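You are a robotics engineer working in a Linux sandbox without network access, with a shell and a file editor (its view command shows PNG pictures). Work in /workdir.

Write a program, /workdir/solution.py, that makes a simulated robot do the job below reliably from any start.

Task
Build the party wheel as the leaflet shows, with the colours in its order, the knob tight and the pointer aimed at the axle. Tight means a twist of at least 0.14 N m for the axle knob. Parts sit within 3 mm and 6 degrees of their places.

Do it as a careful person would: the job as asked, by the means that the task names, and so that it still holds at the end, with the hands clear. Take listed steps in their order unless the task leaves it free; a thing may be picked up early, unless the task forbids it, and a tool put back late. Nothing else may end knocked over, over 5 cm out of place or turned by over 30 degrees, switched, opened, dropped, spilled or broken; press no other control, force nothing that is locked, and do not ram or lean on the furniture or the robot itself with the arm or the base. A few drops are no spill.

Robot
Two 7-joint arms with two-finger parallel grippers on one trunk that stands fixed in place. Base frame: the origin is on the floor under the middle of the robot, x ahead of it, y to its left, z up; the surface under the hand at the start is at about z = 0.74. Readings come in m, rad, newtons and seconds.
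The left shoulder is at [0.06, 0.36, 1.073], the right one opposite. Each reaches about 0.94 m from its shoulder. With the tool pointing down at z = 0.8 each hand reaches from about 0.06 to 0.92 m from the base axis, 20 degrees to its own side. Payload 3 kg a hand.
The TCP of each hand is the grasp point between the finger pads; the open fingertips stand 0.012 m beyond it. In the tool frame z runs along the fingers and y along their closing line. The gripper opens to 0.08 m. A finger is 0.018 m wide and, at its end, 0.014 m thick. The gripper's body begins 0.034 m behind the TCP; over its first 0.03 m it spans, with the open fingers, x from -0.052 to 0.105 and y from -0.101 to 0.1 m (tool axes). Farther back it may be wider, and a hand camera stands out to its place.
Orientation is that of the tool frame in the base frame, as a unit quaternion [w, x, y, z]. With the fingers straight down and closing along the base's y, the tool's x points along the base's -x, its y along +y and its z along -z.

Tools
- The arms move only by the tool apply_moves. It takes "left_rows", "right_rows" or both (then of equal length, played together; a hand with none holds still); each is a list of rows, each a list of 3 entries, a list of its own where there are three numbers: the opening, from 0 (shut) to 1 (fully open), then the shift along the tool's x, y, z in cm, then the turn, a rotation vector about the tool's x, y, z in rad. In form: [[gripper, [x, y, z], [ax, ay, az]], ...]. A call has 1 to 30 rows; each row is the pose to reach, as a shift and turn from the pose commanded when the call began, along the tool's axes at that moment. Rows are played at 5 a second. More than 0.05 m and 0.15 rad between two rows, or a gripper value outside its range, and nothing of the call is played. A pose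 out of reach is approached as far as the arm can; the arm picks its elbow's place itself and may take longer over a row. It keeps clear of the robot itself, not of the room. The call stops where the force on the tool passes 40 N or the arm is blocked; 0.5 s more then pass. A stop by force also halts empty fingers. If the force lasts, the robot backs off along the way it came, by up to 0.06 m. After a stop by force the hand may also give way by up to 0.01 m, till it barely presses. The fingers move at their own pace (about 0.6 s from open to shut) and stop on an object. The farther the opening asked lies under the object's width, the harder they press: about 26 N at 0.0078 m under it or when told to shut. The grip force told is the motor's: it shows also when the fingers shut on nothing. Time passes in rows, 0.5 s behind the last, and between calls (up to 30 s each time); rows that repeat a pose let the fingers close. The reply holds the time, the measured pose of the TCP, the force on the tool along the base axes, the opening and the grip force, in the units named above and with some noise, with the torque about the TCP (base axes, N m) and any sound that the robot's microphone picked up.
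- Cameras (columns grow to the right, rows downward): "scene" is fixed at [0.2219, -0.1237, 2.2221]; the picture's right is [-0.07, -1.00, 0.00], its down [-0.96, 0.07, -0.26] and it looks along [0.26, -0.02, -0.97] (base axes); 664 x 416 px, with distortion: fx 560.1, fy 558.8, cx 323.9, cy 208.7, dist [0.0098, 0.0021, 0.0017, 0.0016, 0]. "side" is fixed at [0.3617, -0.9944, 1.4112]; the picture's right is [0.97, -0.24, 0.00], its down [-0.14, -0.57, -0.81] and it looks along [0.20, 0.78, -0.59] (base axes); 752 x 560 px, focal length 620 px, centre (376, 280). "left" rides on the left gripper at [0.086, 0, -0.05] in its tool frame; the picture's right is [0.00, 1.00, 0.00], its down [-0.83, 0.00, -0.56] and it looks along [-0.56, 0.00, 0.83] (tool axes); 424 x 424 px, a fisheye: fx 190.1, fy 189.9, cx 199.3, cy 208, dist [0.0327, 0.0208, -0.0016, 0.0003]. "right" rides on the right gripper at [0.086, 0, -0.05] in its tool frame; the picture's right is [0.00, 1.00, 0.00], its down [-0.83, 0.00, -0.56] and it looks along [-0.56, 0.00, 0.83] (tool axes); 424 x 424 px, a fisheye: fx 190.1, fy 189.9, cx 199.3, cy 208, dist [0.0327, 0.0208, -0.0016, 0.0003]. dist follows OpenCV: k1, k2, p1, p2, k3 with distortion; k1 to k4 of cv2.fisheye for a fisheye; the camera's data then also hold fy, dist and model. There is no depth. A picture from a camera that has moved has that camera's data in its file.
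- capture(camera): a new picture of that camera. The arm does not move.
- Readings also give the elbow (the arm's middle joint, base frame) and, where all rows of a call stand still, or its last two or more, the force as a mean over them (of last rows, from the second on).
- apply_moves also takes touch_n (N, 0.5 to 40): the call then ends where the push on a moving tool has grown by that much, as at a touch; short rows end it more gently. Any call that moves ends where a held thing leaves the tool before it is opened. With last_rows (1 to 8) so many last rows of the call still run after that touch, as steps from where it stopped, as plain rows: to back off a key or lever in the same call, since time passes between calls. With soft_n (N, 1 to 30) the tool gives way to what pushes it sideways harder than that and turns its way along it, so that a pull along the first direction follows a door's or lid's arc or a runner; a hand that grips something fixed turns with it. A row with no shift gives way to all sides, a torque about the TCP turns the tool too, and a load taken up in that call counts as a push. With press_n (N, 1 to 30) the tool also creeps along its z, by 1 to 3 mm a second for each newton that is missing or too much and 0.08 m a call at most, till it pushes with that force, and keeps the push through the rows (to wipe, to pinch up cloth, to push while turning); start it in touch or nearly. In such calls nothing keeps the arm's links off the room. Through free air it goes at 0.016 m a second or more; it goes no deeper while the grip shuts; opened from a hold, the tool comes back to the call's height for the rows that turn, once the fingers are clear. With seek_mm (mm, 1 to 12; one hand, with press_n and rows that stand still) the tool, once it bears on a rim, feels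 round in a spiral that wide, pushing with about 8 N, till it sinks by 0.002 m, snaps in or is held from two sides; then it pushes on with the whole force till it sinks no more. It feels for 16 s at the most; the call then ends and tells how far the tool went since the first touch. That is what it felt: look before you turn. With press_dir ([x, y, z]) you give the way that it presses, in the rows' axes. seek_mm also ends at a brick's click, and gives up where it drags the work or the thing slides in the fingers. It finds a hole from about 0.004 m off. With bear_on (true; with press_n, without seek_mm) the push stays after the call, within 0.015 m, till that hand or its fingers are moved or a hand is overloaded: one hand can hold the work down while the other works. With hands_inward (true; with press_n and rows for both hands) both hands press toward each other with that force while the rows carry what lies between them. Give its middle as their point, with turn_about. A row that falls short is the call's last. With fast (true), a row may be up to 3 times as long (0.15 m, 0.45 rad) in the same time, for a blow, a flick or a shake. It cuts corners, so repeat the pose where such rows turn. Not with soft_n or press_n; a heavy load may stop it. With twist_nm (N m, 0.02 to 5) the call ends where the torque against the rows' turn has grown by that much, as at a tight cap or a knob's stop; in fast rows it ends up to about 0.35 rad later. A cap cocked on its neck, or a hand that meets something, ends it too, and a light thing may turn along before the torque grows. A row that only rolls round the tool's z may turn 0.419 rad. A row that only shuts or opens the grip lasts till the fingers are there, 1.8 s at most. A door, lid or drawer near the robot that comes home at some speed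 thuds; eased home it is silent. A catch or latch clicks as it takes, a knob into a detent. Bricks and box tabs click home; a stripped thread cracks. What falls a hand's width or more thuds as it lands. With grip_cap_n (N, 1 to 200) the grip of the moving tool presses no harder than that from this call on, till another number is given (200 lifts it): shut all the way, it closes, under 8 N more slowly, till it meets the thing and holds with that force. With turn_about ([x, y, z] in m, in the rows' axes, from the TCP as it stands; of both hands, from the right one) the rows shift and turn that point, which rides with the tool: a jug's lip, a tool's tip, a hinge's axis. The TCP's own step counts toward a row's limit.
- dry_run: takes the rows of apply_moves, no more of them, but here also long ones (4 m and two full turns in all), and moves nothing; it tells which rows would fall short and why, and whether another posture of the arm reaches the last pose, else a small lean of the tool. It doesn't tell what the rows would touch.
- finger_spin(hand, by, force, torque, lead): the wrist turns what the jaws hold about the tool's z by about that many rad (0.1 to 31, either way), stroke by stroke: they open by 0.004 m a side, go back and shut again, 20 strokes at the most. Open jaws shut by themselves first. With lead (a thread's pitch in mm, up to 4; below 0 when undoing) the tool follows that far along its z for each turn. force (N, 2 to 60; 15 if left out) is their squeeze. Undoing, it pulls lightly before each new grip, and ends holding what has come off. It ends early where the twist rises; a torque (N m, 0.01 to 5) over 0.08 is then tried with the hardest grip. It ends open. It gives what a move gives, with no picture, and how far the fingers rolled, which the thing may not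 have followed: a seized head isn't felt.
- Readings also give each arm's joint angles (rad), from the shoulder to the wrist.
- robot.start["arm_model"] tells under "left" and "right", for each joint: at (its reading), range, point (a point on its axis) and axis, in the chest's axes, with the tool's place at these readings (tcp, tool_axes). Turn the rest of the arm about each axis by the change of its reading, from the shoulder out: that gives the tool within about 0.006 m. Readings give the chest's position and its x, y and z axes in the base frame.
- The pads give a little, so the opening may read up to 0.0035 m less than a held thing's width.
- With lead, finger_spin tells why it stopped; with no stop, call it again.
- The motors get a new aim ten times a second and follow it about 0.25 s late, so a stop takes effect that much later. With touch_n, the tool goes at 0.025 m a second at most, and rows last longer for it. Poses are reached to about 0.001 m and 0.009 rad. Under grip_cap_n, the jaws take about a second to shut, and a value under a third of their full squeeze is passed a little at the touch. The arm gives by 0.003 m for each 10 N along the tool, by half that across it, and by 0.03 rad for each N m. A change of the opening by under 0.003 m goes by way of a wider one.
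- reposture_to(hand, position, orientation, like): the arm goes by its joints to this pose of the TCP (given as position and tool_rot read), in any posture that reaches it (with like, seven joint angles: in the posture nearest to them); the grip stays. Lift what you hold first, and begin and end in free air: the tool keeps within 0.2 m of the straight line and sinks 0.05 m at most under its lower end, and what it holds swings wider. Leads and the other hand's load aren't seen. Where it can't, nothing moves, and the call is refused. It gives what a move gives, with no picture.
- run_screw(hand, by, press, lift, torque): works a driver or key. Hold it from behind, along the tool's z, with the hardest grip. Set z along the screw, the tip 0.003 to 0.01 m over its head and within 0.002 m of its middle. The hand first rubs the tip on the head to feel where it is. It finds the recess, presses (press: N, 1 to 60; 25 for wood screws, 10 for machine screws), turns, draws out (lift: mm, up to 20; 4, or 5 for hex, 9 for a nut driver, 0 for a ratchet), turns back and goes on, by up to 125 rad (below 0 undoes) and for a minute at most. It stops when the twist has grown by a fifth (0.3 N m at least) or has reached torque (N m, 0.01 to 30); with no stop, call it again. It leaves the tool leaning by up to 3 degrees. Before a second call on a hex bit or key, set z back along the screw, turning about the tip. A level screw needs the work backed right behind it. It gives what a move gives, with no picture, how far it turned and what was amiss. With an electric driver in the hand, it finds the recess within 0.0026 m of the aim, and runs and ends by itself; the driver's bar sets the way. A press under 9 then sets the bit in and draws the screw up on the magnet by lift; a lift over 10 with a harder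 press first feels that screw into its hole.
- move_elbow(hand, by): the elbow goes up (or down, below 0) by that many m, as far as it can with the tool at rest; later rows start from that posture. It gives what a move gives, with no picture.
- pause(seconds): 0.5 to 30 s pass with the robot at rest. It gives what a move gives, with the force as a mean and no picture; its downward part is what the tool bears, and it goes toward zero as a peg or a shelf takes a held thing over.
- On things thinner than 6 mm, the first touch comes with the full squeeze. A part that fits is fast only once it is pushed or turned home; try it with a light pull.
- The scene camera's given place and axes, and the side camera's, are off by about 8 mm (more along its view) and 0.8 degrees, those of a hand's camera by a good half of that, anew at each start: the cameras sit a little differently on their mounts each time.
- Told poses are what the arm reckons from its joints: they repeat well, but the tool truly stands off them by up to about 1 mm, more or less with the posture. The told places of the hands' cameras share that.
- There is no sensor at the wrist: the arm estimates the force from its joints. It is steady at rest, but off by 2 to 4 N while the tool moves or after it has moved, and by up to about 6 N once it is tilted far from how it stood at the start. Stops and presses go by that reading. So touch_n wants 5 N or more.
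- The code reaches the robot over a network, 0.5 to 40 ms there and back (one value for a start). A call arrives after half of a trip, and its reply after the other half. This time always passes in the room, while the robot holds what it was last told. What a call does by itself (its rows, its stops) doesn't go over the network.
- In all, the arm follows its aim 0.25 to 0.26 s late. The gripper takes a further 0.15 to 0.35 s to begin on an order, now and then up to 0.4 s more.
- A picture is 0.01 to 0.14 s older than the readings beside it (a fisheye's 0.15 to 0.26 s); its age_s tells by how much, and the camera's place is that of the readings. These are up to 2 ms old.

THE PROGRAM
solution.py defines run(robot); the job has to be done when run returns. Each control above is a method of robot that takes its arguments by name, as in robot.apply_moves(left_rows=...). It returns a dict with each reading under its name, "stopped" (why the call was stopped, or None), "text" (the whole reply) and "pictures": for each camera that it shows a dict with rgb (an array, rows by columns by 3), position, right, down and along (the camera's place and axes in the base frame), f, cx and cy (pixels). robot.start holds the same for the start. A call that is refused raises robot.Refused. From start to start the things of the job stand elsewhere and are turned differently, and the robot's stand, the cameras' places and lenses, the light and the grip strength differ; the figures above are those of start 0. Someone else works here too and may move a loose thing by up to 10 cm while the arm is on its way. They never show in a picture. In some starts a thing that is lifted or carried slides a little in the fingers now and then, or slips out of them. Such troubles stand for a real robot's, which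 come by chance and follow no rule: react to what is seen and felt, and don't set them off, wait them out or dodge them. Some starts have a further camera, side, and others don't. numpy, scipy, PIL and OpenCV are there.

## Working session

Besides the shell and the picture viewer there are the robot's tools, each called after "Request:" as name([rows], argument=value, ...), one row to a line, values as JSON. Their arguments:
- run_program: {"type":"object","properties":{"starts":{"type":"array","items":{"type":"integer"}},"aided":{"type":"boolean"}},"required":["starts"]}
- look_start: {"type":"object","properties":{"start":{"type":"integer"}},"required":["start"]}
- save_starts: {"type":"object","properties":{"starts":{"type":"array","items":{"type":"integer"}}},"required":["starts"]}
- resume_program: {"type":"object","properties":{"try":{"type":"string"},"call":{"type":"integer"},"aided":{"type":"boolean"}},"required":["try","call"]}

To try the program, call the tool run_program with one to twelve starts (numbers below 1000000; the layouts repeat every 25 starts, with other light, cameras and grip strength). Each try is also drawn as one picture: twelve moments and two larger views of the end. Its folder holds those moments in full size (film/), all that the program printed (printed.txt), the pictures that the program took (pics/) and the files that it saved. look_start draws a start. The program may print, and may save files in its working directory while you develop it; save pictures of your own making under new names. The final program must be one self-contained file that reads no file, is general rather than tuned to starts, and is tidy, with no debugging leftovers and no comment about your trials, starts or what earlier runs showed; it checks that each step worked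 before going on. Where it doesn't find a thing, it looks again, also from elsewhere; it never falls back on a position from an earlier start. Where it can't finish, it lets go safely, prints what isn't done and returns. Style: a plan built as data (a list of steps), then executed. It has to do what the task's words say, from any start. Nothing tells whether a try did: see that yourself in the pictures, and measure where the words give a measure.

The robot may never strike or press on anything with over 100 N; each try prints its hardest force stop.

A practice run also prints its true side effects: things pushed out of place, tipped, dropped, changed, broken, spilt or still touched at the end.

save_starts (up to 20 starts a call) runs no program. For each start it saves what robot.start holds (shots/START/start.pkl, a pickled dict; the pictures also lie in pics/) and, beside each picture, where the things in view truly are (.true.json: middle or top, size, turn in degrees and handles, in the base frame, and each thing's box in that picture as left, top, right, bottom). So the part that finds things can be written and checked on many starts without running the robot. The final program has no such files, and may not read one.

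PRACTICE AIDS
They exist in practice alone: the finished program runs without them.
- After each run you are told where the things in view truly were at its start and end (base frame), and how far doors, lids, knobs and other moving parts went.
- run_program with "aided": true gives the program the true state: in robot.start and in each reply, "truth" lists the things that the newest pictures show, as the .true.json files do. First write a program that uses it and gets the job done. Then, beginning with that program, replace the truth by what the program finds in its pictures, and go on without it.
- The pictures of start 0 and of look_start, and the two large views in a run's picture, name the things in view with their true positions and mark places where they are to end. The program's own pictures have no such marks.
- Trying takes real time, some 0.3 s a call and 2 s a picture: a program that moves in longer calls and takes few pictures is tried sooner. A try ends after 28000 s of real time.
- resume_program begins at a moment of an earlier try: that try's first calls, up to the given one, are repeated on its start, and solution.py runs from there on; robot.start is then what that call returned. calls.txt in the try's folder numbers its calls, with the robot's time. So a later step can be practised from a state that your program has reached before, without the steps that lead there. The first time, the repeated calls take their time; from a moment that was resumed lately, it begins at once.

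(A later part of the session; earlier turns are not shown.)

View /workdir/runs/033_start248/film.png

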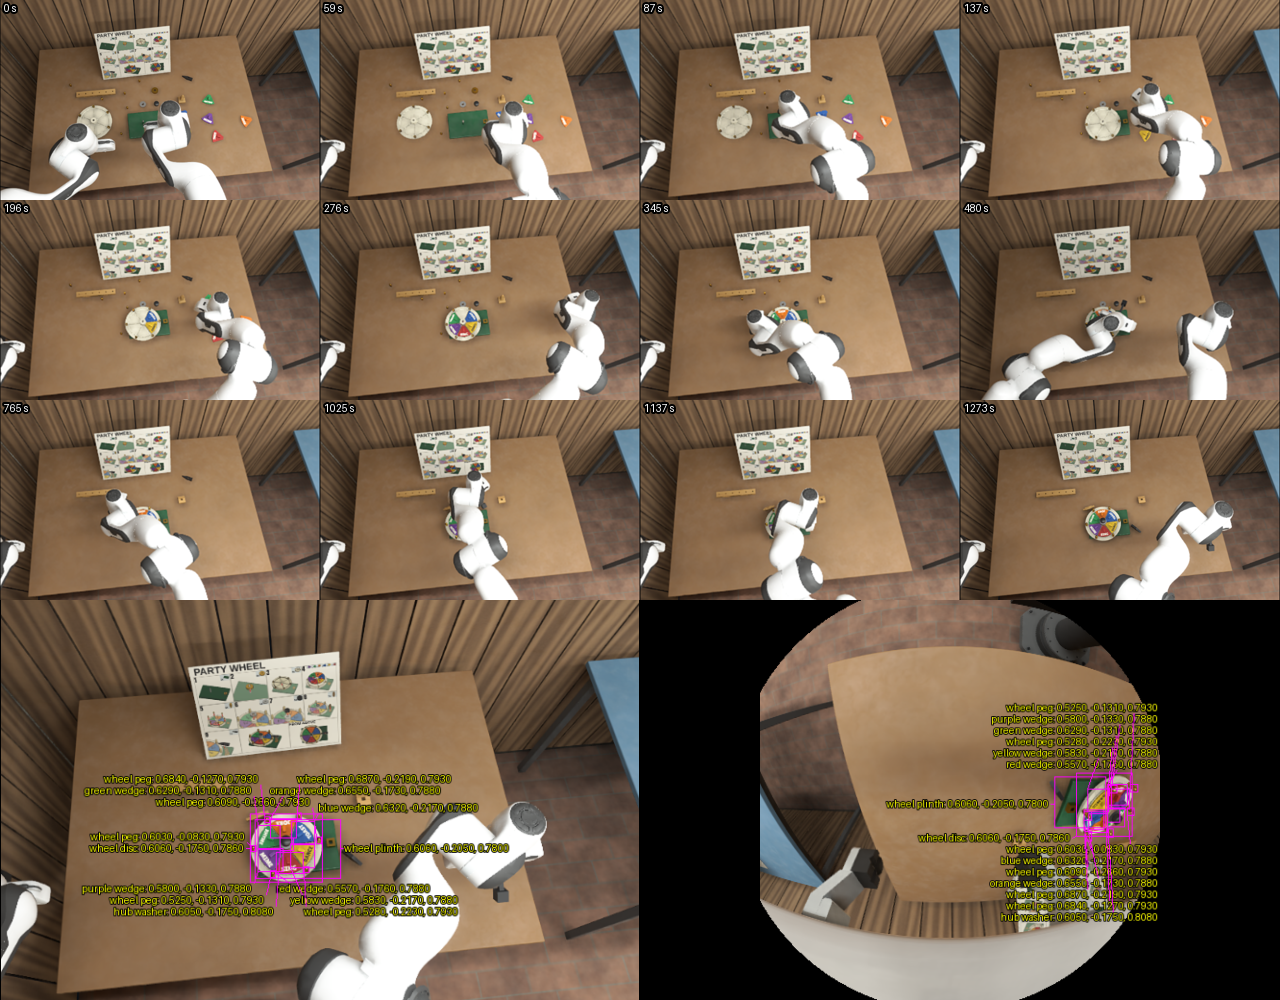

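```bash
cd /workdir && ls && cat src/e_world.py
```

```text
__pycache__
cam.py
chk.py
dev.py
e1.py
e2.py
e3.py
e4.py
e5.py
e5.txt
e6.py
e7.py
e8.py
e9.py
ed.py
found.pkl
found0.pkl
lg.sh
lint.py
m10.pkl
m10b.pkl
mk.sh
mkres.py
mounts.pkl
p1.py
p2.py
p3.py
p4.py
p5.py
p6.py
p7.py
p8.py
p9.py
pics
q1.py
q10.py
q11.py
q12.npy
q12.py
q13.pkl
q13.py
q14.py
q15.py
q16.py
q17.py
q18.py
q19.py
q2.py
q20.py
q21.py
q22.py
q23.py
q24.py
q25.py
q26.py
q27.py
q28.py
q29.py
q3.py
q30.py
q4.py
q5.py
q6.py
q7.npy
q7.py
q8.py
q9.py
runs
shots
solution.py
src
src_022
src_027
src_028
src_033
start0
sub.py
t1.py
t2.py
t3.py
t4.py
t5.py
t6.py
t7.py
v
x1.py
x2.py
x3.py
x4.py
x5.py
xa.py
xb.py
xdrop.py
xh.py
xlib.py
xlog.py
xtmp.py
xtow.py
xx.py


# ---------------------------------------------------------------- what is where

SEARCH_ORDER = (("plinth", "disc"), ("leaflet", "rack"),
                ("stand", "pointer", "knob", "washer", "ring", *(f"{name} wedge" for name in WEDGE_COLOURS)),
                ("post", "peg"))
POST_IN_STAND = shift(z=5 * MM)
FLOORS = np.array([0, 18, 42]) * MM


@dataclass(eq=False)
class Thing:
    """A thing's `place` is its pose in the frame of its `base`, which is None for a thing that lies loose.

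    `aim` is the pose of the seat to which it was last carried.
    """
    name: str
    kind: Kind
    place: np.ndarray = None
    base: "Thing" = None
    aim: np.ndarray = None
    lost: bool = True
    held: bool = False
    fitted: bool = False

    @property
    def pose(self):
        return self.place if self.base is None else self.base.pose @ self.place

    @pose.setter
    def pose(self, T):
        self.place = T if self.base is None else inv(self.base.pose) @ T

    @property
    def model(self):
        return self.kind.model

    def settle(self, T, base=None):
        self.base, self.lost, self.held = base, False, False
        self.pose = T


class World:
    """All things on the table, as last seen."""

    def __init__(self):
        self.things = [Thing(name, kind) for name, kind in KINDS.items() for _ in range(6 if name == "peg" else 1)]
        self.table = None

    def around(self, T, reach):
        return np.clip([T[:2, 3] - reach, T[:2, 3] + reach], *self.table)

    def __getitem__(self, name):
        return next(thing for thing in self.things if thing.name == name)

    def standing(self):
        return [thing for thing in self.things if not (thing.lost or thing.held)]

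    def bodies(self, near=None, but=None):
        """The models and poses of the things that stand somewhere: all, or those near a pose."""
        return [(thing.model, thing.pose) for thing in self.standing() if thing is not but
                and (near is None or apart(near, thing.pose) < 0.2 + thing.model.solids[0].radius)]

    def alike(self, thing):
        """The bodies that have a thing's colour and could be taken for it."""
        bodies = [(other.model, other.pose) for other in self.standing()
                  if other is not thing and other.kind.colours is thing.kind.colours]
        if thing.kind.colours is BRASS and not self["disc"].lost:
            bodies.append((BUSH_RING, self["disc"].pose))
        return bodies

    def is_free(self, model, T):
        """Whether no known thing stands in this place."""
        points = np.array([centre_of(model, T)] * 2)
        points[1, 2] = moved(T, model.corners)[:, 2].min() + 2 * MM
        return all(m.distance(moved(inv(S), points)).min() > 1.5 * MM for m, S in self.bodies(T))

    def find(self, wanted, views, area=None, least=FOUND, screens=()):
        """Search the views for lost things: the large ones first, and of these the surest first."""
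        area = self.table if area is None else area
        for names in SEARCH_ORDER:
            group = [thing for thing in wanted if thing.lost and thing.name in names]
            if self["post"] in group and self.find_post_in_stand(views):
                group.remove(self["post"])
            masks = [view.mask(self.bodies() + list(screens)) for view in views] if group else []
            findings = []
            for kind in dict.fromkeys(thing.kind for thing in group):
                count = sum(thing.kind is kind for thing in group)
                for rest, _ in kind.rests:
                    poses = proposals(kind, rest, views, masks, area, TABLE_Z)
                    poses = filter(partial(self.is_free, kind.model), poses)
                    findings += [(kind, examine(kind, T, views, self.bodies(T) + list(screens)))
                                 for T in itertools.islice(poses, count + 3)]
            for kind, finding in sorted(findings, key=lambda f: -f[1].certainty):
                thing = next((thing for thing in group if thing.lost and thing.kind is kind), None)
                good = min(finding.score, finding.certainty + 0.15) > least
                if thing and good and self.is_free(kind.model, finding.pose):
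                    thing.settle(finding.pose)

    def propped(self, model, T, give):
        """This pose, raised or lowered a little to rest on what is under it: a list of one pose, or of none."""
        room, heights = Room(self.bodies(T)), np.arange(-12 * MM - give, 12 * MM, 0.5 * MM)
        free = np.array([room.clearance([(model, shift(z=z) @ T)]) > -give for z in heights])
        rests = heights[1:][free[1:] & ~free[:-1]] + give - 0.25 * MM
        return [shift(z=z) @ T for z in sorted(rests, key=abs)[:1]]

    def weigh(self, thing, T, views):
        """Fit a fallen thing near a rough guess, lying flat or aslant. Returns how plainly it shows, and its pose."""
        kind, model, screens = thing.kind.unlike_yellow(), thing.model, self.bodies(T)
        aslant = fit_fallen(kind, T, views, screens)
        flat = kind.at_rest(aslant)
        flat = pose(centre_of(model, aslant) - centre_of(model, flat)) @ flat
        as_guessed = examine(kind, T, views, screens).pose
        options = [S for R in (as_guessed, flat, aslant) for S in self.propped(model, R, 1.5 * MM)]
        if thing.aim is not None and apart(aslant, thing.aim) < 8 * MM:
            options += [thing.aim, aslant]
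        found = [(0.0, aslant)]
        for S in options:
            S = examine(kind, S, views, screens, 4 * MM).pose
            trust = 1.0 if abs(tilt_of(S) - tilt_of(kind.nearest_rest(S)[0])) < 0.01 else 0.85
            found.append((trust * plainness(kind, S, views, screens, self.alike(thing)), S))
        return max(found, key=lambda lead: lead[0])

    def leads(self, thing, views, area):
        """Poses, best first, at which a fallen thing may lie: at its seat, on the table, the plinth or the wheel."""
        printed = [(other.model, other.pose) for other in self.standing() if other.name == "leaflet"]
        masks, kind = [view.mask(self.alike(thing) + printed) for view in views], thing.kind.unlike_yellow()
        guesses = [] if thing.aim is None else [thing.aim]
        for floor, (rest, _) in itertools.product(FLOORS, kind.rests):
            poses = proposals(kind, rest, views, masks, area, TABLE_Z + floor)
            guesses += itertools.islice((T for T in poses if self.propped(thing.model, T, 3 * MM)), 2)
        found = sorted((self.weigh(thing, T, views) for T in guesses), key=lambda lead: -lead[0])
        return [T for value, T in found if value > LEAD]

    def find_post_in_stand(self, views):
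        post, stand = self["post"], self["stand"]
        if not stand.lost:
            T = stand.pose @ POST_IN_STAND
            if examine(post.kind, T, views, self.bodies(T), MM).score > 2 * TRACE:
                post.settle(T, stand)
        return not post.lost

    def track(self, view, exact=(), screens=()):
        """Check each thing in sight against a new view. Those in `exact` are measured anew in any case."""
        needed = {thing: 0.5 * IN_SIGHT if thing in exact else IN_SIGHT for thing in self.things}
        if self["disc"].fitted:
            self.track_wheel(view, list(screens), needed[self["disc"]])
        for thing in self.things:
            if thing.lost or thing.held or thing.base is not None or (thing.name == "plinth" and self["disc"].fitted):
                continue
            doubt = 6 * MM if thing in exact else 3 * MM
            finding = examine(thing.kind, thing.pose, [view], self.bodies(thing.pose, thing) + list(screens), doubt)
            if finding.sight < needed[thing]:
                continue
            score = max(finding.score, finding.edges - 0.15)
            if score < SURE and self.has_moved(thing, view, score, screens):
                continue
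            if score > FOUND and (thing in exact or finding.sight > CLOSE_UP):
                thing.pose = finding.pose

    def track_wheel(self, view, screens, needed):
        """Measure the disc on its axle, and then the plinth's turn round that axle."""
        plinth, disc = self["plinth"], self["disc"]
        finding = self.measure_disc(view, screens)
        if finding.sight >= IN_SIGHT and finding.score < SURE and self.find_wheel([view], screens, finding.score + 0.1):
            finding = self.measure_disc(view, screens)
        if finding.sight >= needed and finding.score > (FOUND if finding.sight >= IN_SIGHT else SURE):
            axle, hiding = finding.pose[:3, 3], [(DISC, finding.pose), *screens]
            T = pose((axle - moved(plinth.pose, (AXLE_X * MM, 0, 0))) * (1, 1, 0)) @ plinth.pose
            T = best_turn(PLINTH, T, view, view.fingers() + hiding, 0.5, axle)
            plinth.pose = fit(PLINTH, T, [view], hiding, (0.5 * MM, 0.5 * MM, 0, 0, 0, 0.01), frame=finding.pose)[0]
            disc.pose = finding.pose

    def measure_disc(self, view, screens):
        """The fitted disc's pose: its middle from the rim, its turn from the bushes and from what sits in it."""
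        disc = self["disc"]
        riders = [thing for thing in self.things if thing.fitted and thing.base is disc]
        parts = [solid.placed(thing.place) for thing in riders for solid in thing.model.solids]
        marks, whole = Model(DISC.solids[2:] + parts, DISC.lines[1:]), Model(DISC.solids + parts, DISC.lines, 1.5)
        screens = screens + [(thing.model, thing.pose) for thing in (self["post"], self["pointer"]) if thing.fitted]
        views, weights = best_views(DISC, disc.pose, [view])
        if not views:
            return Finding(disc.pose)
        T = sweep(RIM, disc.pose, views, weights, screens, grid(6 * MM, MM))
        T = fit(RIM, T, views, screens, (2 * MM, 2 * MM, 0, 0, 0, 0), (3, 2))[0]
        T = best_turn(marks, T, view, view.fingers() + screens + [(RIM, T)], np.pi / 6, T[:3, 3])
        wedges = [thing for thing in riders if thing.model is WEDGE]
        shown = [sum(colour_share(wedge.kind, T @ sixth @ wedge.place, view, screens) for wedge in wedges)
                 for sixth in SIXTHS]
        if max(shown) > 2 * shown[0] + 0.4:
            T = T @ SIXTHS[np.argmax(shown)]
        T, support = fit(whole, T, views, screens, (MM, MM, 0, 0, 0, 0.015), (2.5, 1.5, 1.5), most=600)
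        share = search(view, DISC, T, grid(0, 1), view.fingers() + screens)[1]
        return Finding(T, support[0] * min(1.0, 3 * share), weights[0] * share)

    def stray(self, thing, view, screens):
        """How far aside the top of a thing shows that stands in a socket with play."""
        T, top = thing.pose, thing.model.corners[:, 2].max() * UP
        seen = fit(thing.model, T, [view], self.bodies(T, thing) + screens, (0.5 * MM, 0.5 * MM, 0, 0.015, 0.015, 0),
                   (3, 2, 1.5, 1.5), frame=T @ shift(z=14 * MM))[0]
        return (moved(seen, top) - moved(T, top)) * (1, 1, 0)

    def shows(self, thing, views, least):
        """Whether the views show a thing right where it should be. A peg has to stand out from its bush."""
        screens = self.bodies(thing.pose, thing)
        there, near = (examine(thing.kind, thing.pose, views, screens, doubt) for doubt in (MM, 5 * MM))
        if there.score < max(least, 0.8 * near.score) or apart(there.pose, thing.pose) > 2.2 * MM:
            return False
        if thing.model is not PEG:
            return True
        support, counted = evidence(thing.kind, thing.pose, views[-1], grid(2 * MM, MM), screens, self.alike(thing))
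        return counted.mean() > 0.55 and support.max() > 0.48 * counted[support.argmax()]

    def has_moved(self, thing, view, score, screens):
        """Look for a better match near a thing that shows poorly; it counts as lost if there is no trace of it."""
        thing.lost = True
        self.find([thing], [view], self.around(thing.pose, 0.13), max(FOUND, score + 0.1), screens)
        if thing.lost and score > TRACE:
            thing.lost = False
            return False
        return True

    def find_wheel(self, views, screens, least):
        """Find the disc's rim near where it was, then the plinth's turn under it."""
        plinth, disc = self["plinth"], self["disc"]
        views, weights = best_views(DISC, disc.pose, views)
        if not views:
            return False
        before = plinth.pose
        centred = sweep(DISC, disc.pose, views, weights, list(screens), grid(0.12, 2 * MM))
        plinth.pose = centred @ inv(disc.pose) @ before
        plinth.pose = sweep(PLINTH, plinth.pose, views, weights, [(DISC, centred), *screens], grid(2 * MM, MM),
                            np.radians(np.arange(-60, 60)), pivot=centred[:3, 3])
        finding = examine(disc.kind, disc.pose, views, self.bodies(disc.pose, disc) + list(screens), 6 * MM)
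        if finding.score < max(least, FOUND):
            plinth.pose = before
            return False
        disc.pose = finding.pose
        return True

    def colour_order(self, views):
        """The wedges' colours in the leaflet's view from above, anticlockwise from the pointer; None if unclear."""
        angles = np.radians(30 + 60 * np.arange(6)[:, None] + np.repeat([-12, 0, 12], 3))
        radii = np.tile([13, 18, 23], 3)
        spots = np.dstack([0 * angles, -117.5 - radii * np.cos(angles), 48 + radii * np.sin(angles)]) * MM
        spots = moved(self["leaflet"].pose @ PAGE, spots)
        votes, weight = np.zeros((6, 6)), 1e-9
        for view in views:
            detail, pixels = view.detail(spots)
            hue, saturation, _ = np.moveaxis(sample(view.hsv, pixels), -1, 0)
            for k, colours in enumerate(WEDGE_COLOURS.values()):
                likeness = np.exp(-(wrap(hue - np.mean(colours[0].hue), 360) / 20) ** 2) * (saturation > 0.25)
                votes[:, k] += (detail * likeness).sum(1)
            weight = weight + detail.sum(1, keepdims=True)
        sectors, choices = linear_sum_assignment(-votes / weight)
        if (votes / weight)[sectors, choices].min() < 0.3:
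            return None
        return [list(WEDGE_COLOURS)[k] for k in choices]
```

```bash
cd /workdir && cat src/g_build.py src/h_run.py
```

```text
# ---------------------------------------------------------------- doing the job

SURVEY_HEIGHT = TABLE_Z + 0.2
SURVEY = {"left": [(0.5, 0.13), (0.76, 0.13), (0.78, 0.38), (0.5, 0.38)],
          "right": [(0.5, -0.13), (0.76, -0.13), (0.78, -0.38), (0.74, -0.63), (0.5, -0.63), (0.5, -0.38)]}
PARK = {"left": shift(0.45, 0.44, 1.03) @ DOWN, "right": shift(0.44, -0.62, 1.03) @ DOWN}
CARRY_HEIGHT = TABLE_Z + 0.102
RELAY_COST = {PEG: 12, POST: 8}
THREAD_PITCH, TIGHT = 1.0, 0.22
SPARE_TRIES = 7
PROBES = level(np.r_[[(0, 0)], circle(1.5 * MM, 6)], 0)

# How far a thing may go aside, sag and tip between the pads.
JUST_TAKEN, CARRIED, KNOCKED = (2 * MM, 0.5 * MM, 0.01), (0.4 * MM, 7 * MM, 0.15), (2 * MM, 7 * MM, 0.2)


@dataclass
class Step:
    """A step of the leaflet. `seats` gives each part's possible poses in the frame of the thing named as base.

    Heights over the seat: at `entry` the part meets its mate, at `let_go` it is let go, below `loose_from` it
    slides home by itself, and `thread` is the way that it is screwed down. `dodge` keeps it off its neighbours on
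    the way down, along the seat's x. `wobbly` names a mate that has play in its own socket.
    """
    title: str
    base: str
    seats: dict
    entry: float
    let_go: float = 0.0
    dodge: float = 0.0
    thread: float = 0.0
    loose_from: float = 0.0
    wobbly: str = None


class Builder:
    """The two hands, what they know of the table, and the skills that the steps need."""

    def __init__(self, robot):
        readings = dict(robot.start)
        self.hands = [Hand(robot, readings, name) for name in ("left", "right")]
        self.world = World()
        self.grasp = None
        self.busy = None
        self.failures = []

    # ---- moving and looking

    def other(self, hand):
        return self.hands[self.hands[0] is hand]

    def nearer(self, T):
        return self.hands[int(T[1, 3] < 0.05)]

    def room(self, but=None):
        """The things on the table. A hand that holds something may come a little closer to its limits."""
        return Room(self.world.bodies(but=but), LEEWAY if self.grasp else 0.0)

    def load(self, hand):
        """What a hand holds, as a list of model and pose in the tool's frame."""
        return [(self.grasp.thing.model, inv(self.grasp.grip))] if self.grasp and self.grasp.hand is hand else []

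    def loads(self):
        """What the hands hold, as a list of model and pose."""
        return [(model, hand.tool @ S) for hand in self.hands for model, S in self.load(hand)]

    def go(self, hand, goal):
        other = self.other(hand)
        room = Room(self.world.bodies() + other.body(other.tool) + other.fingers(other.tool, other.opening))
        hand.move(*room.way(hand, goal, self.load(hand)))

    def park(self, hand):
        if np.linalg.norm((hand.tool - PARK[hand.name])[:3, 3]) > 0.02:
            self.go(hand, PARK[hand.name])

    def travel(self, hand, goal):
        self.park(self.other(hand))
        self.busy = hand
        self.go(hand, goal)

    def look(self, hand, exact=()):
        view, other = hand.look(), self.other(hand)
        self.world.track(view, exact, self.loads() + other.body(other.tool))
        return view

    def look_at(self, hand, T, roll, height=0.2, back=0.0, exact=()):
        """Look at a place from above, with the hand drawn back toward its camera's side."""
        room, position = self.room(), np.array([*T[:2, 3], TABLE_Z + height])
        position += back * hand.join([*position, 0, 0, roll])[:3, 0]
        for _ in range(20):
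            tool = hand.join([*position, 0, 0, roll])
            if (hand.slack(tool) > 0.04 and position[0] > 0.3
                    and room.clearance(hand.body(tool) + hand.fingers(tool, FULL_WIDTH)) > 0.025):
                break
            position[:2] += 0.02 * unit(np.array([0.5, 0.2 * hand.side]) - position[:2])
        hand.opening = FULL_WIDTH
        self.travel(hand, tool)
        return self.look(hand, exact)

    # ---- getting to know the table

    def survey(self):
        views = {hand: [] for hand in self.hands}
        for hand in self.hands:
            hand.opening = FULL_WIDTH
            for x, y in SURVEY[hand.name]:
                self.travel(hand, shift(x, y, SURVEY_HEIGHT) @ DOWN)
                views[hand].append(hand.look())
        return views

    def get_ready(self):
        """Find the cameras' true places and the things, and read the leaflet. Returns the order of the colours."""
        views = self.survey()
        for hand in self.hands:
            hand.mount = mount_by_fingers(views[hand])
        seen = sum(views.values(), [])
        self.world.table = find_table(seen)
        landmarks = [self.world["plinth"], self.world["disc"]]
        self.world.find(landmarks, seen)
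        self.find_lost(landmarks)
        for hand in self.hands:
            hand.mount = mount_by_landmarks(views[hand], landmarks)
        self.world.find(self.world.things, seen)
        self.find_lost([self.world["leaflet"]])
        for roll in (-0.8, -1.4, -0.2, None):
            order = self.world.colour_order(seen)
            if order or roll is None:
                break
            seen = [self.look_at(self.hands[1], self.world["leaflet"].pose @ shift(-0.1, -0.12), roll)]
        if not order:
            raise Trouble("the leaflet can't be read")
        return order

    def find_lost(self, things):
        """Look for those of the things that are lost."""
        for thing in things:
            searches, tried = self.searches(thing), []
            while thing.lost:
                views, area = next(searches, (None, None))
                if views is None:
                    raise DeadEnd(f"the {thing.name} is not to be found")
                self.world.find([thing], views, area, PLAIN if thing.model in GRIPS else FOUND)
                if thing.lost and thing.model in GRIPS and len(views) > 1:
                    self.follow_leads(thing, views, area, tried)

    def searches(self, thing):
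        """Ever more views, each time with the area to search: where a thing was last, the wheel, the whole table."""
        world, views = self.world, []
        if thing.place is not None:
            last = thing.pose
            for rolls in ((-0.8,), (-2.4, 1.0)):
                views += [self.look_at(self.nearer(last), last, roll, back=0.03) for roll in rolls]
                yield views, world.around(last, 0.22)
        for height, back in ((0.15, 0.16), (0.13, 0.23)):
            if thing.place is not None and not world["plinth"].lost:
                axle = world["plinth"].pose @ shift(AXLE_X * MM)
                views += [self.look_at(self.hands[1], axle, roll, height, back) for roll in np.linspace(2.4, -2.4, 6)]
                yield views, world.around(axle, 0.25)
            views += sum(self.survey().values(), [])
            yield views, world.table
            views = []

    def follow_leads(self, thing, views, area, tried):
        """Look closely, from three sides, at the places where a lost thing may lie, until it shows plainly."""
        for T in self.world.leads(thing, views, area)[:3]:
            middle = pose(centre_of(thing.model, T))
            if any(np.linalg.norm((middle - other)[:3, 3]) < 8 * MM for other in tried):
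                continue
            tried.append(middle)
            height = middle[2, 3] - TABLE_Z + 0.09
            close = [self.look_at(self.nearer(T), middle, roll, height) for roll in (1.0, -0.7, -2.4)]
            value, T = self.world.weigh(thing, T, close + views)
            if value > PROOF:
                thing.settle(T)
                return

    # ---- choosing

    def seats(self, step, thing):
        """The seats, in the frame of the step's base, that are still free for a thing."""
        base = self.world[step.base]
        taken = [other.place for other in self.world.things if other.fitted and other.name == thing.name]
        return [S for S in step.seats[thing.name] if all(apart(S, T) > 0.01 for T in taken)], base

    def goals(self, step, thing):
        seats, base = self.seats(step, thing)
        return Goals([shift(z=step.let_go) @ base.pose @ S for S in seats], self.room(thing), straight=step.thread > 0)

    def choose(self, step, things):
        """The easiest way to fit one of the things, or else to bring it to a better place: (act, grasp, goal)."""
        base = self.world[step.base]
        things = sorted(things, key=lambda thing: (thing.pose[2, 3] < TABLE_Z + 0.01,
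                                                   apart(thing.pose, base.pose) - (tilt_of(thing.pose) > 1)))
        options = ((self.transfers, self.fit_in, RELAY_COST.get(things[0].model, 6)),
                   (self.relays, self.relay, np.inf),
                   (self.transfers, self.fit_in, np.inf),
                   (self.topples, self.topple, np.inf),
                   (self.tows, self.tow, np.inf),
                   (self.hauls, self.haul, np.inf))
        for (listing, act, limit), thing in itertools.product(options, things):
            ways = [way for way in listing(step, thing) if way[0] < limit and not self.has_failed(way[1])]
            for _, grasp, goal in ways[:8]:
                if self.can_carry(grasp, goal):
                    return act, grasp, goal
        things[0].lost = True
        raise Trouble(f"no hand can bring the {things[0].name} to its place")

    def has_failed(self, grasp):
        """Whether the fingers have twice failed to take a thing with about this pose of the hand."""
        steps = [inv(tool) @ grasp.thing.pose @ grasp.grip for tool in self.failures]
        return sum(np.linalg.norm(S[:3, 3]) < 0.012 and np.linalg.norm(turn_of(S)) < 0.4 for S in steps) > 1

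    def can_carry(self, grasp, goal):
        start, end = grasp.thing.pose @ grasp.grip, goal @ grasp.grip
        self.park(self.other(grasp.hand))
        return grasp.hand.reaches(HOVER @ start, start, HOVER @ start, HOVER @ end, end)

    def transfers(self, step, thing):
        """Ways to bring a thing straight to a seat."""
        return self.goals(step, thing).transfers(grasps(thing, thing.pose, self.hands, self.room(thing)))

    def topples(self, _, thing):
        return topples(thing, self.hands, self.room(thing))

    def tows(self, _, thing):
        return tows(thing, self.hands, self.room(thing))

    def hauls(self, _, thing):
        world = self.world
        if not world["disc"].fitted:
            return []
        wheel = [world["plinth"], world["disc"]]
        wheel += [part for part in world.things if part.fitted and part not in wheel]
        handle = next(world[name] for name in ("knob", "washer", "disc") if world[name].fitted)
        others = [(other.model, other.pose) for other in world.standing() if other not in wheel and other is not thing]
        return hauls(thing, handle, wheel, others, self.hands)

    def relays(self, step, thing):
        """Ways to put a thing down where it can be taken and fitted with ease."""
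        room, goals, options = self.room(thing), self.goals(step, thing), []
        picks = grasps(thing, thing.pose, self.hands, room)
        between = pose((thing.pose[:3, 3] + goals.poses[0][:3, 3]) / 2)
        for spot, (rest, turns) in itertools.product(free_spots(thing.model, room, between, 4), thing.kind.rests):
            for poses in [[spot @ turn @ rest] for turn in ANY_TURN[::3]] if turns else [spot @ np.array(ANY_TURN)]:
                there = Goals(poses, room).transfers(picks, 0)[:1]
                onward = there and goals.transfers(grasps(thing, poses[0], self.hands, room), 0)[:1]
                if onward:
                    cost, grasp, goal = there[0]
                    options.append((cost + 2 * onward[0][0], grasp, goal))
        return sorted(options, key=lambda option: option[0])

    # ---- handling

    def approach(self, grasp):
        """Bring a hand over a thing and look. Returns False if it isn't where the grasp was chosen for."""
        thing, hand, expected = grasp.thing, grasp.hand, grasp.thing.pose
        hand.opening = grasp.opening
        self.travel(hand, HOVER @ expected @ grasp.grip)
        self.look(hand, [thing, thing.base])
        room = Room(self.world.bodies(but=thing), LEEWAY / 2)
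        return (not thing.lost and apart(expected, thing.pose) < 0.008
                and np.linalg.norm(turn_of(inv(expected) @ thing.pose)) < 0.3
                and room.strain(hand, thing.pose @ grasp.grip, grasp.opening) < np.inf)

    def topple(self, _, grasp, goal):
        """Take a thing that stands on its edge, tilt it just over the table and let it fall flat."""
        thing, hand, tilted = grasp.thing, grasp.hand, goal @ grasp.grip
        self.close_on(grasp)
        thing.lost = True
        hand.move(HOVER @ hand.tool, HOVER @ tilted, tilted, stride=0.017)
        hand.grip(grasp.opening)
        hand.move(HOVER @ hand.tool, stride=0.017)

    def tow(self, _, grasp, goal):
        """Draw a thing over the table with a fingertip."""
        thing, hand, tool = grasp.thing, grasp.hand, grasp.thing.pose @ grasp.grip
        hand.move(shift(z=0.008) @ tool, stride=0.02)
        if hand.feel(shift(z=-3 * MM) @ tool, 6) > 8 * MM:
            self.failures.append(tool)
            raise Trouble(f"the finger met something on its way to the {thing.name}")
        start = hand.tool
        for share in (0.25, 0.5, 0.75, 1):
            station = pose(share * (goal - thing.pose)[:3, 3] + (hand.tool - start)[2, 3] * UP) @ start
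            hand.play(hand.route([station], 0.005), press_n=8, press_dir=(-hand.tool[2, :3]).tolist())
            if hand.tool[2, 3] < start[2, 3] - 4 * MM:
                break
        thing.settle(hand.tool @ inv(grasp.grip))
        thing.lost = True
        hand.move(HOVER @ hand.tool, stride=0.017)

    def haul(self, _, grasp, goal):
        """Slide the wheel over the table by a part on its axle."""
        hand, plinth, way = grasp.hand, self.world["plinth"], pose((goal - grasp.thing.pose)[:3, 3])
        self.close_on(grasp)
        start = hand.tool
        hand.play(hand.route([way @ start], 0.005))
        plinth.pose = pose((hand.tool - start)[:3, 3] * (1, 1, 0)) @ plinth.pose
        hand.grip(grasp.opening)
        hand.move(HOVER @ hand.tool, stride=0.017)
        self.look_at(hand, grasp.thing.pose, hand.split(hand.tool)[5])

    def relay(self, _, grasp, goal):
        """Take a thing and put it down in a better place."""
        self.pick(grasp)
        self.set_down(goal)

    def close_on(self, grasp):
        """Lower the fingers round a thing and shut them."""
        thing, hand, tool = grasp.thing, grasp.hand, grasp.thing.pose @ grasp.grip
        hand.move(shift(z=0.035) @ tool)
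        if grasp.play < PLAY:
            hand.aim(shift(z=0.025) @ tool)
        if hand.feel(tool, 10, 0.005) < 2.5 * MM:
            hand.grip(0)
            if -4 * MM < hand.width - grasp.width < 2.5 * MM:
                return
            hand.grip(grasp.opening)
        self.failures.append(tool)
        thing.lost = not thing.fitted
        raise Trouble(f"the fingers did not close on the {thing.name} as they should")

    def pick(self, grasp):
        """Take a thing and lift it. The pads set it square between them."""
        thing, hand, tool = grasp.thing, grasp.hand, grasp.thing.pose @ grasp.grip
        self.close_on(grasp)
        axes = thing.pose[:3, :2] @ circle(1, 24 if len(GRIPS[thing.model][1]) > 4 else 4).T
        square = swung(inv(tool)[:3, :3] @ axes[:, (tool[:3, 1] @ axes).argmax()], np.array([0, 1, 0]))
        grasp.grip = grasp.grip @ inv(square) @ pose((inv(tool) @ hand.tool)[:3, 3] * (1, 0, 1))
        self.grasp, thing.held = grasp, True
        at_rest = thing.base or np.allclose(thing.pose, thing.kind.at_rest(thing.pose), atol=0.002)
        self.measure_hold(hand.look(), JUST_TAKEN if at_rest else KNOCKED)
        grasp.taken = grasp.grip
        hand.move(HOVER @ tool, stride=0.017)
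        self.check_hold()

    def check_hold(self):
        """Make sure that the thing is still between the fingers."""
        grasp = self.grasp
        if grasp.hand.width < grasp.width - 5 * MM:
            thing, self.grasp = grasp.thing, None
            thing.settle(grasp.hand.tool @ inv(grasp.grip))
            thing.lost = True
            raise Trouble(f"the {thing.name} slipped out of the fingers")

    def measure_hold(self, view, play=CARRIED):
        """See how the thing sits between the fingers. Returns how far its foot is from where it was thought to be."""
        thing, before = self.grasp.thing, view.tool @ inv(self.grasp.grip)
        now = in_fingers(thing.kind, before, view, play, self.world.alike(thing) if thing.model is PEG else [])
        self.grasp.grip = inv(now) @ view.tool
        return np.linalg.norm((now - before)[:3, 3])

    def lower(self, T, force, extra=0.0):
        """Lower the held thing until it touches. Returns how far above this pose that is."""
        grasp, tool = self.grasp, T @ self.grasp.grip
        grasp.hand.feel(shift(z=-max(0, grasp.sag(T)) - extra) @ tool, force)
        return grasp.hand.tool[2, 3] - tool[2, 3]

    def let_go(self, T, base=None):
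        grasp, hand = self.grasp, self.grasp.hand
        hand.grip(grasp.opening)
        self.grasp = None
        grasp.thing.settle(T, base)
        hand.move(HOVER @ hand.tool, stride=0.017)

    def set_down(self, goal=None):
        """Put the held thing on the table, at a goal or wherever there is room."""
        grasp, hand, room = self.grasp, self.grasp.hand, self.room()
        if goal is None:
            spots = free_spots(grasp.thing.model, room, hand.tool, 8)
            goals = Goals([spot @ turn @ rest for spot in spots for turn in ANY_TURN[::2]
                           for rest, _ in grasp.thing.kind.rests], room)
            ranked = goals.ranked(grasp)
            if not ranked:
                raise Trouble(f"there is no room to put the {grasp.thing.name} down")
            goal = goals.poses[ranked[0][1]]
        self.travel(hand, HOVER @ goal @ grasp.grip)
        self.check_hold()
        self.measure_hold(self.look(hand))
        hand.move(shift(z=0.015) @ goal @ grasp.grip)
        self.lower(goal, 5, 2 * MM)
        self.let_go(goal)

    def bring(self, step):
        """Carry the held thing over a seat and down to just above its mate. Returns the seat."""
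        grasp, hand, thing = self.grasp, self.grasp.hand, self.grasp.thing
        seats, base = self.seats(step, thing)
        wheel = [self.world["plinth"], self.world["disc"], base]
        for _ in range(4):
            ranked = self.goals(step, thing).ranked(grasp)
            if not ranked:
                break
            seat, before = seats[ranked[0][1]], base.pose
            thing.aim, dodged = before @ seat, seat @ shift(step.dodge)
            height = max(CARRY_HEIGHT - (before @ seat)[2, 3], step.entry + 0.015)
            self.travel(hand, shift(z=height) @ before @ dodged @ grasp.grip)
            self.check_hold()
            if thing.model is DISC:
                self.watch(self.other(hand), base)
            self.measure_hold(self.look(hand, wheel))
            if base.lost:
                break
            if apart(before @ seat, base.pose @ seat) < 0.008:
                hand.feel(shift(z=step.entry + 4 * MM) @ base.pose @ dodged @ grasp.grip, 8, 0.005)
                self.check_hold()
                if self.measure_hold(self.look(hand, wheel)) < 2 * MM:
                    return seat
        raise Trouble(f"the {thing.name} can't be brought to its place")

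    def watch(self, hand, thing):
        """Let the free hand look at a thing from the side."""
        hand.opening = FULL_WIDTH
        x, y = thing.pose[:2, 3]
        self.go(hand, shift(x, y + 0.3 * hand.side, TABLE_Z + 0.22) @ spin(-hand.side * np.pi / 2) @ DOWN @ pitch(-0.3))
        self.look(hand)
        self.park(hand)

    def insert(self, step, seat):
        """Lower the held thing into its seat. Returns whether it went all the way."""
        grasp, hand, T = self.grasp, self.grasp.hand, self.world[step.base].pose @ seat
        if step.wobbly:
            stray = self.world.stray(self.world[step.wobbly], hand.look(), self.loads())
            home = any(self.go_down(step, pose(stray + probe) @ T) for probe in PROBES)
        else:
            home = self.go_down(step, T) or self.feel_round(step, T)
        return home and tilt_of(hand.tool @ inv(grasp.grip)) < 0.22

    def go_down(self, step, T):
        """Go straight down to a seat's pose from just above the mate. Returns whether that went all the way."""
        self.grasp.hand.aim(shift(z=step.entry + 3 * MM) @ T @ self.grasp.grip)
        short = self.lower(shift(z=step.let_go + step.thread) @ T, 6, 2 * MM)
        self.check_hold()
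        return short <= 3 * MM

    def feel_round(self, step, T):
        """Let a thing that bears on its mate's rim feel its way in. Returns whether it went all the way."""
        grasp, hand, goal = self.grasp, self.grasp.hand, shift(z=step.let_go + step.thread) @ T
        hand.play([hand.tool] * 2, press_n=6, seek_mm=3, press_dir=(-hand.tool[2, :3]).tolist())
        self.check_hold()
        found = pose((hand.tool - goal @ grasp.grip)[:3, 3] * (1, 1, 0)) @ goal
        if self.lower(found, 6, 2 * MM) > max(3 * MM, step.loose_from - grasp.sag(goal)):
            return False
        self.check_hold()
        self.measure_hold(hand.look())
        return True

    def screw(self, step):
        """Turn the knob until it has gone down its thread and stays put under the twist asked for."""
        hand, turned, stops = self.grasp.hand, 0.0, 0
        needed = 2 * np.pi * step.thread / (THREAD_PITCH * MM)
        for _ in range(10):
            reply = hand.call("finger_spin", hand=hand.name, by=25, lead=THREAD_PITCH, torque=TIGHT)
            turned += abs(reply["fingers rolled"])
            stops = stops + 1 if "torque" in (reply["stopped"] or "") else 0
            if stops > 1 and abs(reply["fingers rolled"]) < 0.8 or turned > 2 * needed:
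                break
        if stops > 1 and turned < needed / 2:
            hand.call("finger_spin", hand=hand.name, by=-turned - 3, lead=-THREAD_PITCH)
        return stops > 1 and turned > needed / 2

    def fit_in(self, step, grasp, _):
        """Take a thing, bring it to a seat, fit it there and check that it sits."""
        hand, thing = grasp.hand, grasp.thing
        self.pick(grasp)
        for _ in range(2):
            seat = self.bring(step)
            if self.insert(step, seat):
                break
            hand.move(shift(z=step.entry + 0.02) @ hand.tool, stride=0.01)
            self.check_hold()
            self.measure_hold(self.look(hand), KNOCKED)
        else:
            raise Trouble(f"the {thing.name} does not go in")
        tight = step.thread > 0 and self.screw(step)
        if thing.model is DISC:
            seat = step.seats["disc"][0]
        sits = self.leave(step, seat)
        if not sits and step.wobbly and self.take_again(grasp):
            sits = self.leave(step, seat)
        if not (tight if step.thread else sits):
            thing.fitted, thing.lost = False, True
            raise Trouble(f"the {thing.name} does not sit right")

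    def leave(self, step, seat):
        """Let go of a thing in its seat; returns whether it sits. A mate that has play is first drawn upright."""
        grasp, hand, base = self.grasp, self.grasp.hand, self.world[step.base]
        if step.wobbly:
            way = (base.pose @ seat @ shift(-MM) @ grasp.grip - hand.tool)[:3, 3]
            hand.move(pose(way * (1, 1, 0)) @ hand.tool, stride=0.001)
        self.let_go(base.pose @ seat, base)
        grasp.thing.fitted = True
        return self.sits(grasp.thing, hand)

    def take_again(self, grasp):
        """Grip a thing that shows close to its seat, without lifting it. Returns whether it was there."""
        thing, hand = grasp.thing, grasp.hand
        hand.opening = grasp.opening
        self.travel(hand, HOVER @ thing.pose @ grasp.grip)
        finding = examine(thing.kind, thing.pose, [self.look(hand)], self.world.bodies(thing.pose, thing), 6 * MM)
        if finding.score > SURE:
            thing.pose, thing.fitted = finding.pose, False
            self.close_on(grasp)
            self.grasp, thing.held = grasp, True
        return thing.held

    def sits(self, thing, hand):
        """Whether a thing shows in its seat; in doubt the hand looks from more sides."""
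        wheel, views, roll = [self.world["plinth"], self.world["disc"]], [], hand.split(hand.tool)[5]
        for turn in (0, 1.3, 2.2):
            views.append(self.look_at(hand, thing.pose, roll - turn * np.sign(roll), thing.pose[2, 3] - TABLE_Z + 0.09)
                         if turn else self.look(hand, wheel))
            if self.world.shows(thing, views, FOUND if turn else SURE):
                return True
        return False

    def has_slid_home(self, step, thing):
        """Whether a thing that came down on its mate has slid into its seat by itself; it then counts as fitted."""
        found, base, hand = thing.pose, self.world[step.base], self.nearer(thing.pose)
        if thing.aim is not None and apart(found, thing.aim) < 3 * MM:
            thing.settle(base.pose @ step.seats[thing.name][0], base)
            self.look_at(hand, thing.pose, -0.7, 0.13)
            thing.fitted = self.sits(thing, hand)
            if not thing.fitted:
                thing.settle(found)
        return thing.fitted

    def recover(self):
        """After a trouble: put down what is held, and lift the hand clear."""
        hand = self.busy
        if self.grasp:
            self.check_hold()
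        if hand and hand.tool[2, 3] < CARRY_HEIGHT + 0.04:
            hand.move(HOVER @ hand.tool, stride=0.017)
        if self.grasp:
            self.set_down()

    def carry_out(self, step):
        """Fit all parts of a step, with a few tries to spare."""
        things, last = [thing for thing in self.world.things if thing.name in step.seats], None
        base = self.world[step.base]
        for _ in range(2 * len(things) + SPARE_TRIES):
            loose = [thing for thing in things if not thing.fitted]
            if not loose:
                return
            try:
                if last:
                    self.recover()
                last = None
                self.find_lost([base, *loose])
                if step.let_go and self.has_slid_home(step, loose[0]):
                    continue
                act, grasp, goal = self.choose(step, loose)
                if grasp.thing.model is DISC and not grasp.thing.fitted:
                    self.look_at(grasp.hand, base.pose, 0, 0.12, exact=[base])
                if self.approach(grasp):
                    act(step, grasp, goal)
            except DeadEnd:
                raise
            except Trouble as trouble:
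                print(f"{step.title}: {trouble}")
                last = trouble
        if not all(thing.fitted for thing in things):
            raise Trouble(str(last or "the parts keep moving"))


# ---------------------------------------------------------------- the plan

def build_plan(colour_order):
    """The leaflet's steps, in its order."""
    def on_axle(height, turns):
        return [shift(AXLE_X * MM, 0, height * MM) @ turn for turn in turns]

    def on_hub(height):
        return [shift(z=height * MM) @ turn for turn in ANY_TURN]

    pockets = {f"{colour} wedge": [sixth @ spin(np.pi / 6) @ shift(POCKET_RADIUS * MM, 0, 9 * MM)]
               for colour, sixth in zip(colour_order, SIXTHS)}
    bushes = [sixth @ shift(BUSH_RADIUS * MM, 0, 9.5 * MM) @ turn for sixth in SIXTHS for turn in ANY_TURN]
    socket = [shift(SOCKET_X * MM, 0, 18 * MM) @ turn for turn in ANY_TURN[::6]]
    return [
        Step("ring onto the axle", "plinth", {"ring": on_axle(18, ANY_TURN)}, entry=63 * MM, let_go=20 * MM),
        Step("disc onto the axle", "plinth", {"disc": on_axle(28, SIXTHS)}, entry=53 * MM),
        Step("wedges into the disc", "disc", pockets, entry=7 * MM, dodge=3 * MM),
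        Step("pegs into the rim", "disc", {"peg": bushes}, entry=11.5 * MM, loose_from=8 * MM),
        Step("washer onto the axle", "disc", {"washer": on_hub(36)}, entry=17 * MM),
        Step("knob screwed tight", "disc", {"knob": on_hub(45)}, entry=8 * MM, thread=6 * MM),
        Step("post into the socket", "plinth", {"post": socket}, entry=14 * MM),
        Step("pointer onto the post", "plinth", {"pointer": [shift(SOCKET_X * MM, 0, 75.5 * MM) @ spin(np.pi)]},
             entry=12.5 * MM, wobbly="post"),
    ]


def run(robot):
    builder = Builder(robot)
    remaining = ["finding the parts", "all steps of the leaflet"]
    try:
        plan = build_plan(builder.get_ready())
        for k, step in enumerate(plan):
            remaining = [later.title for later in plan[k:]]
            builder.carry_out(step)
        print("The party wheel is built.")
    except Trouble as trouble:
        print(f"Stopped: {trouble}. Not done: {'; '.join(remaining)}.")
    for act in (builder.recover, *(partial(builder.park, hand) for hand in builder.hands)):
        try:
            act()
        except Trouble as trouble:
            print(f"While clearing the hands: {trouble}")
```

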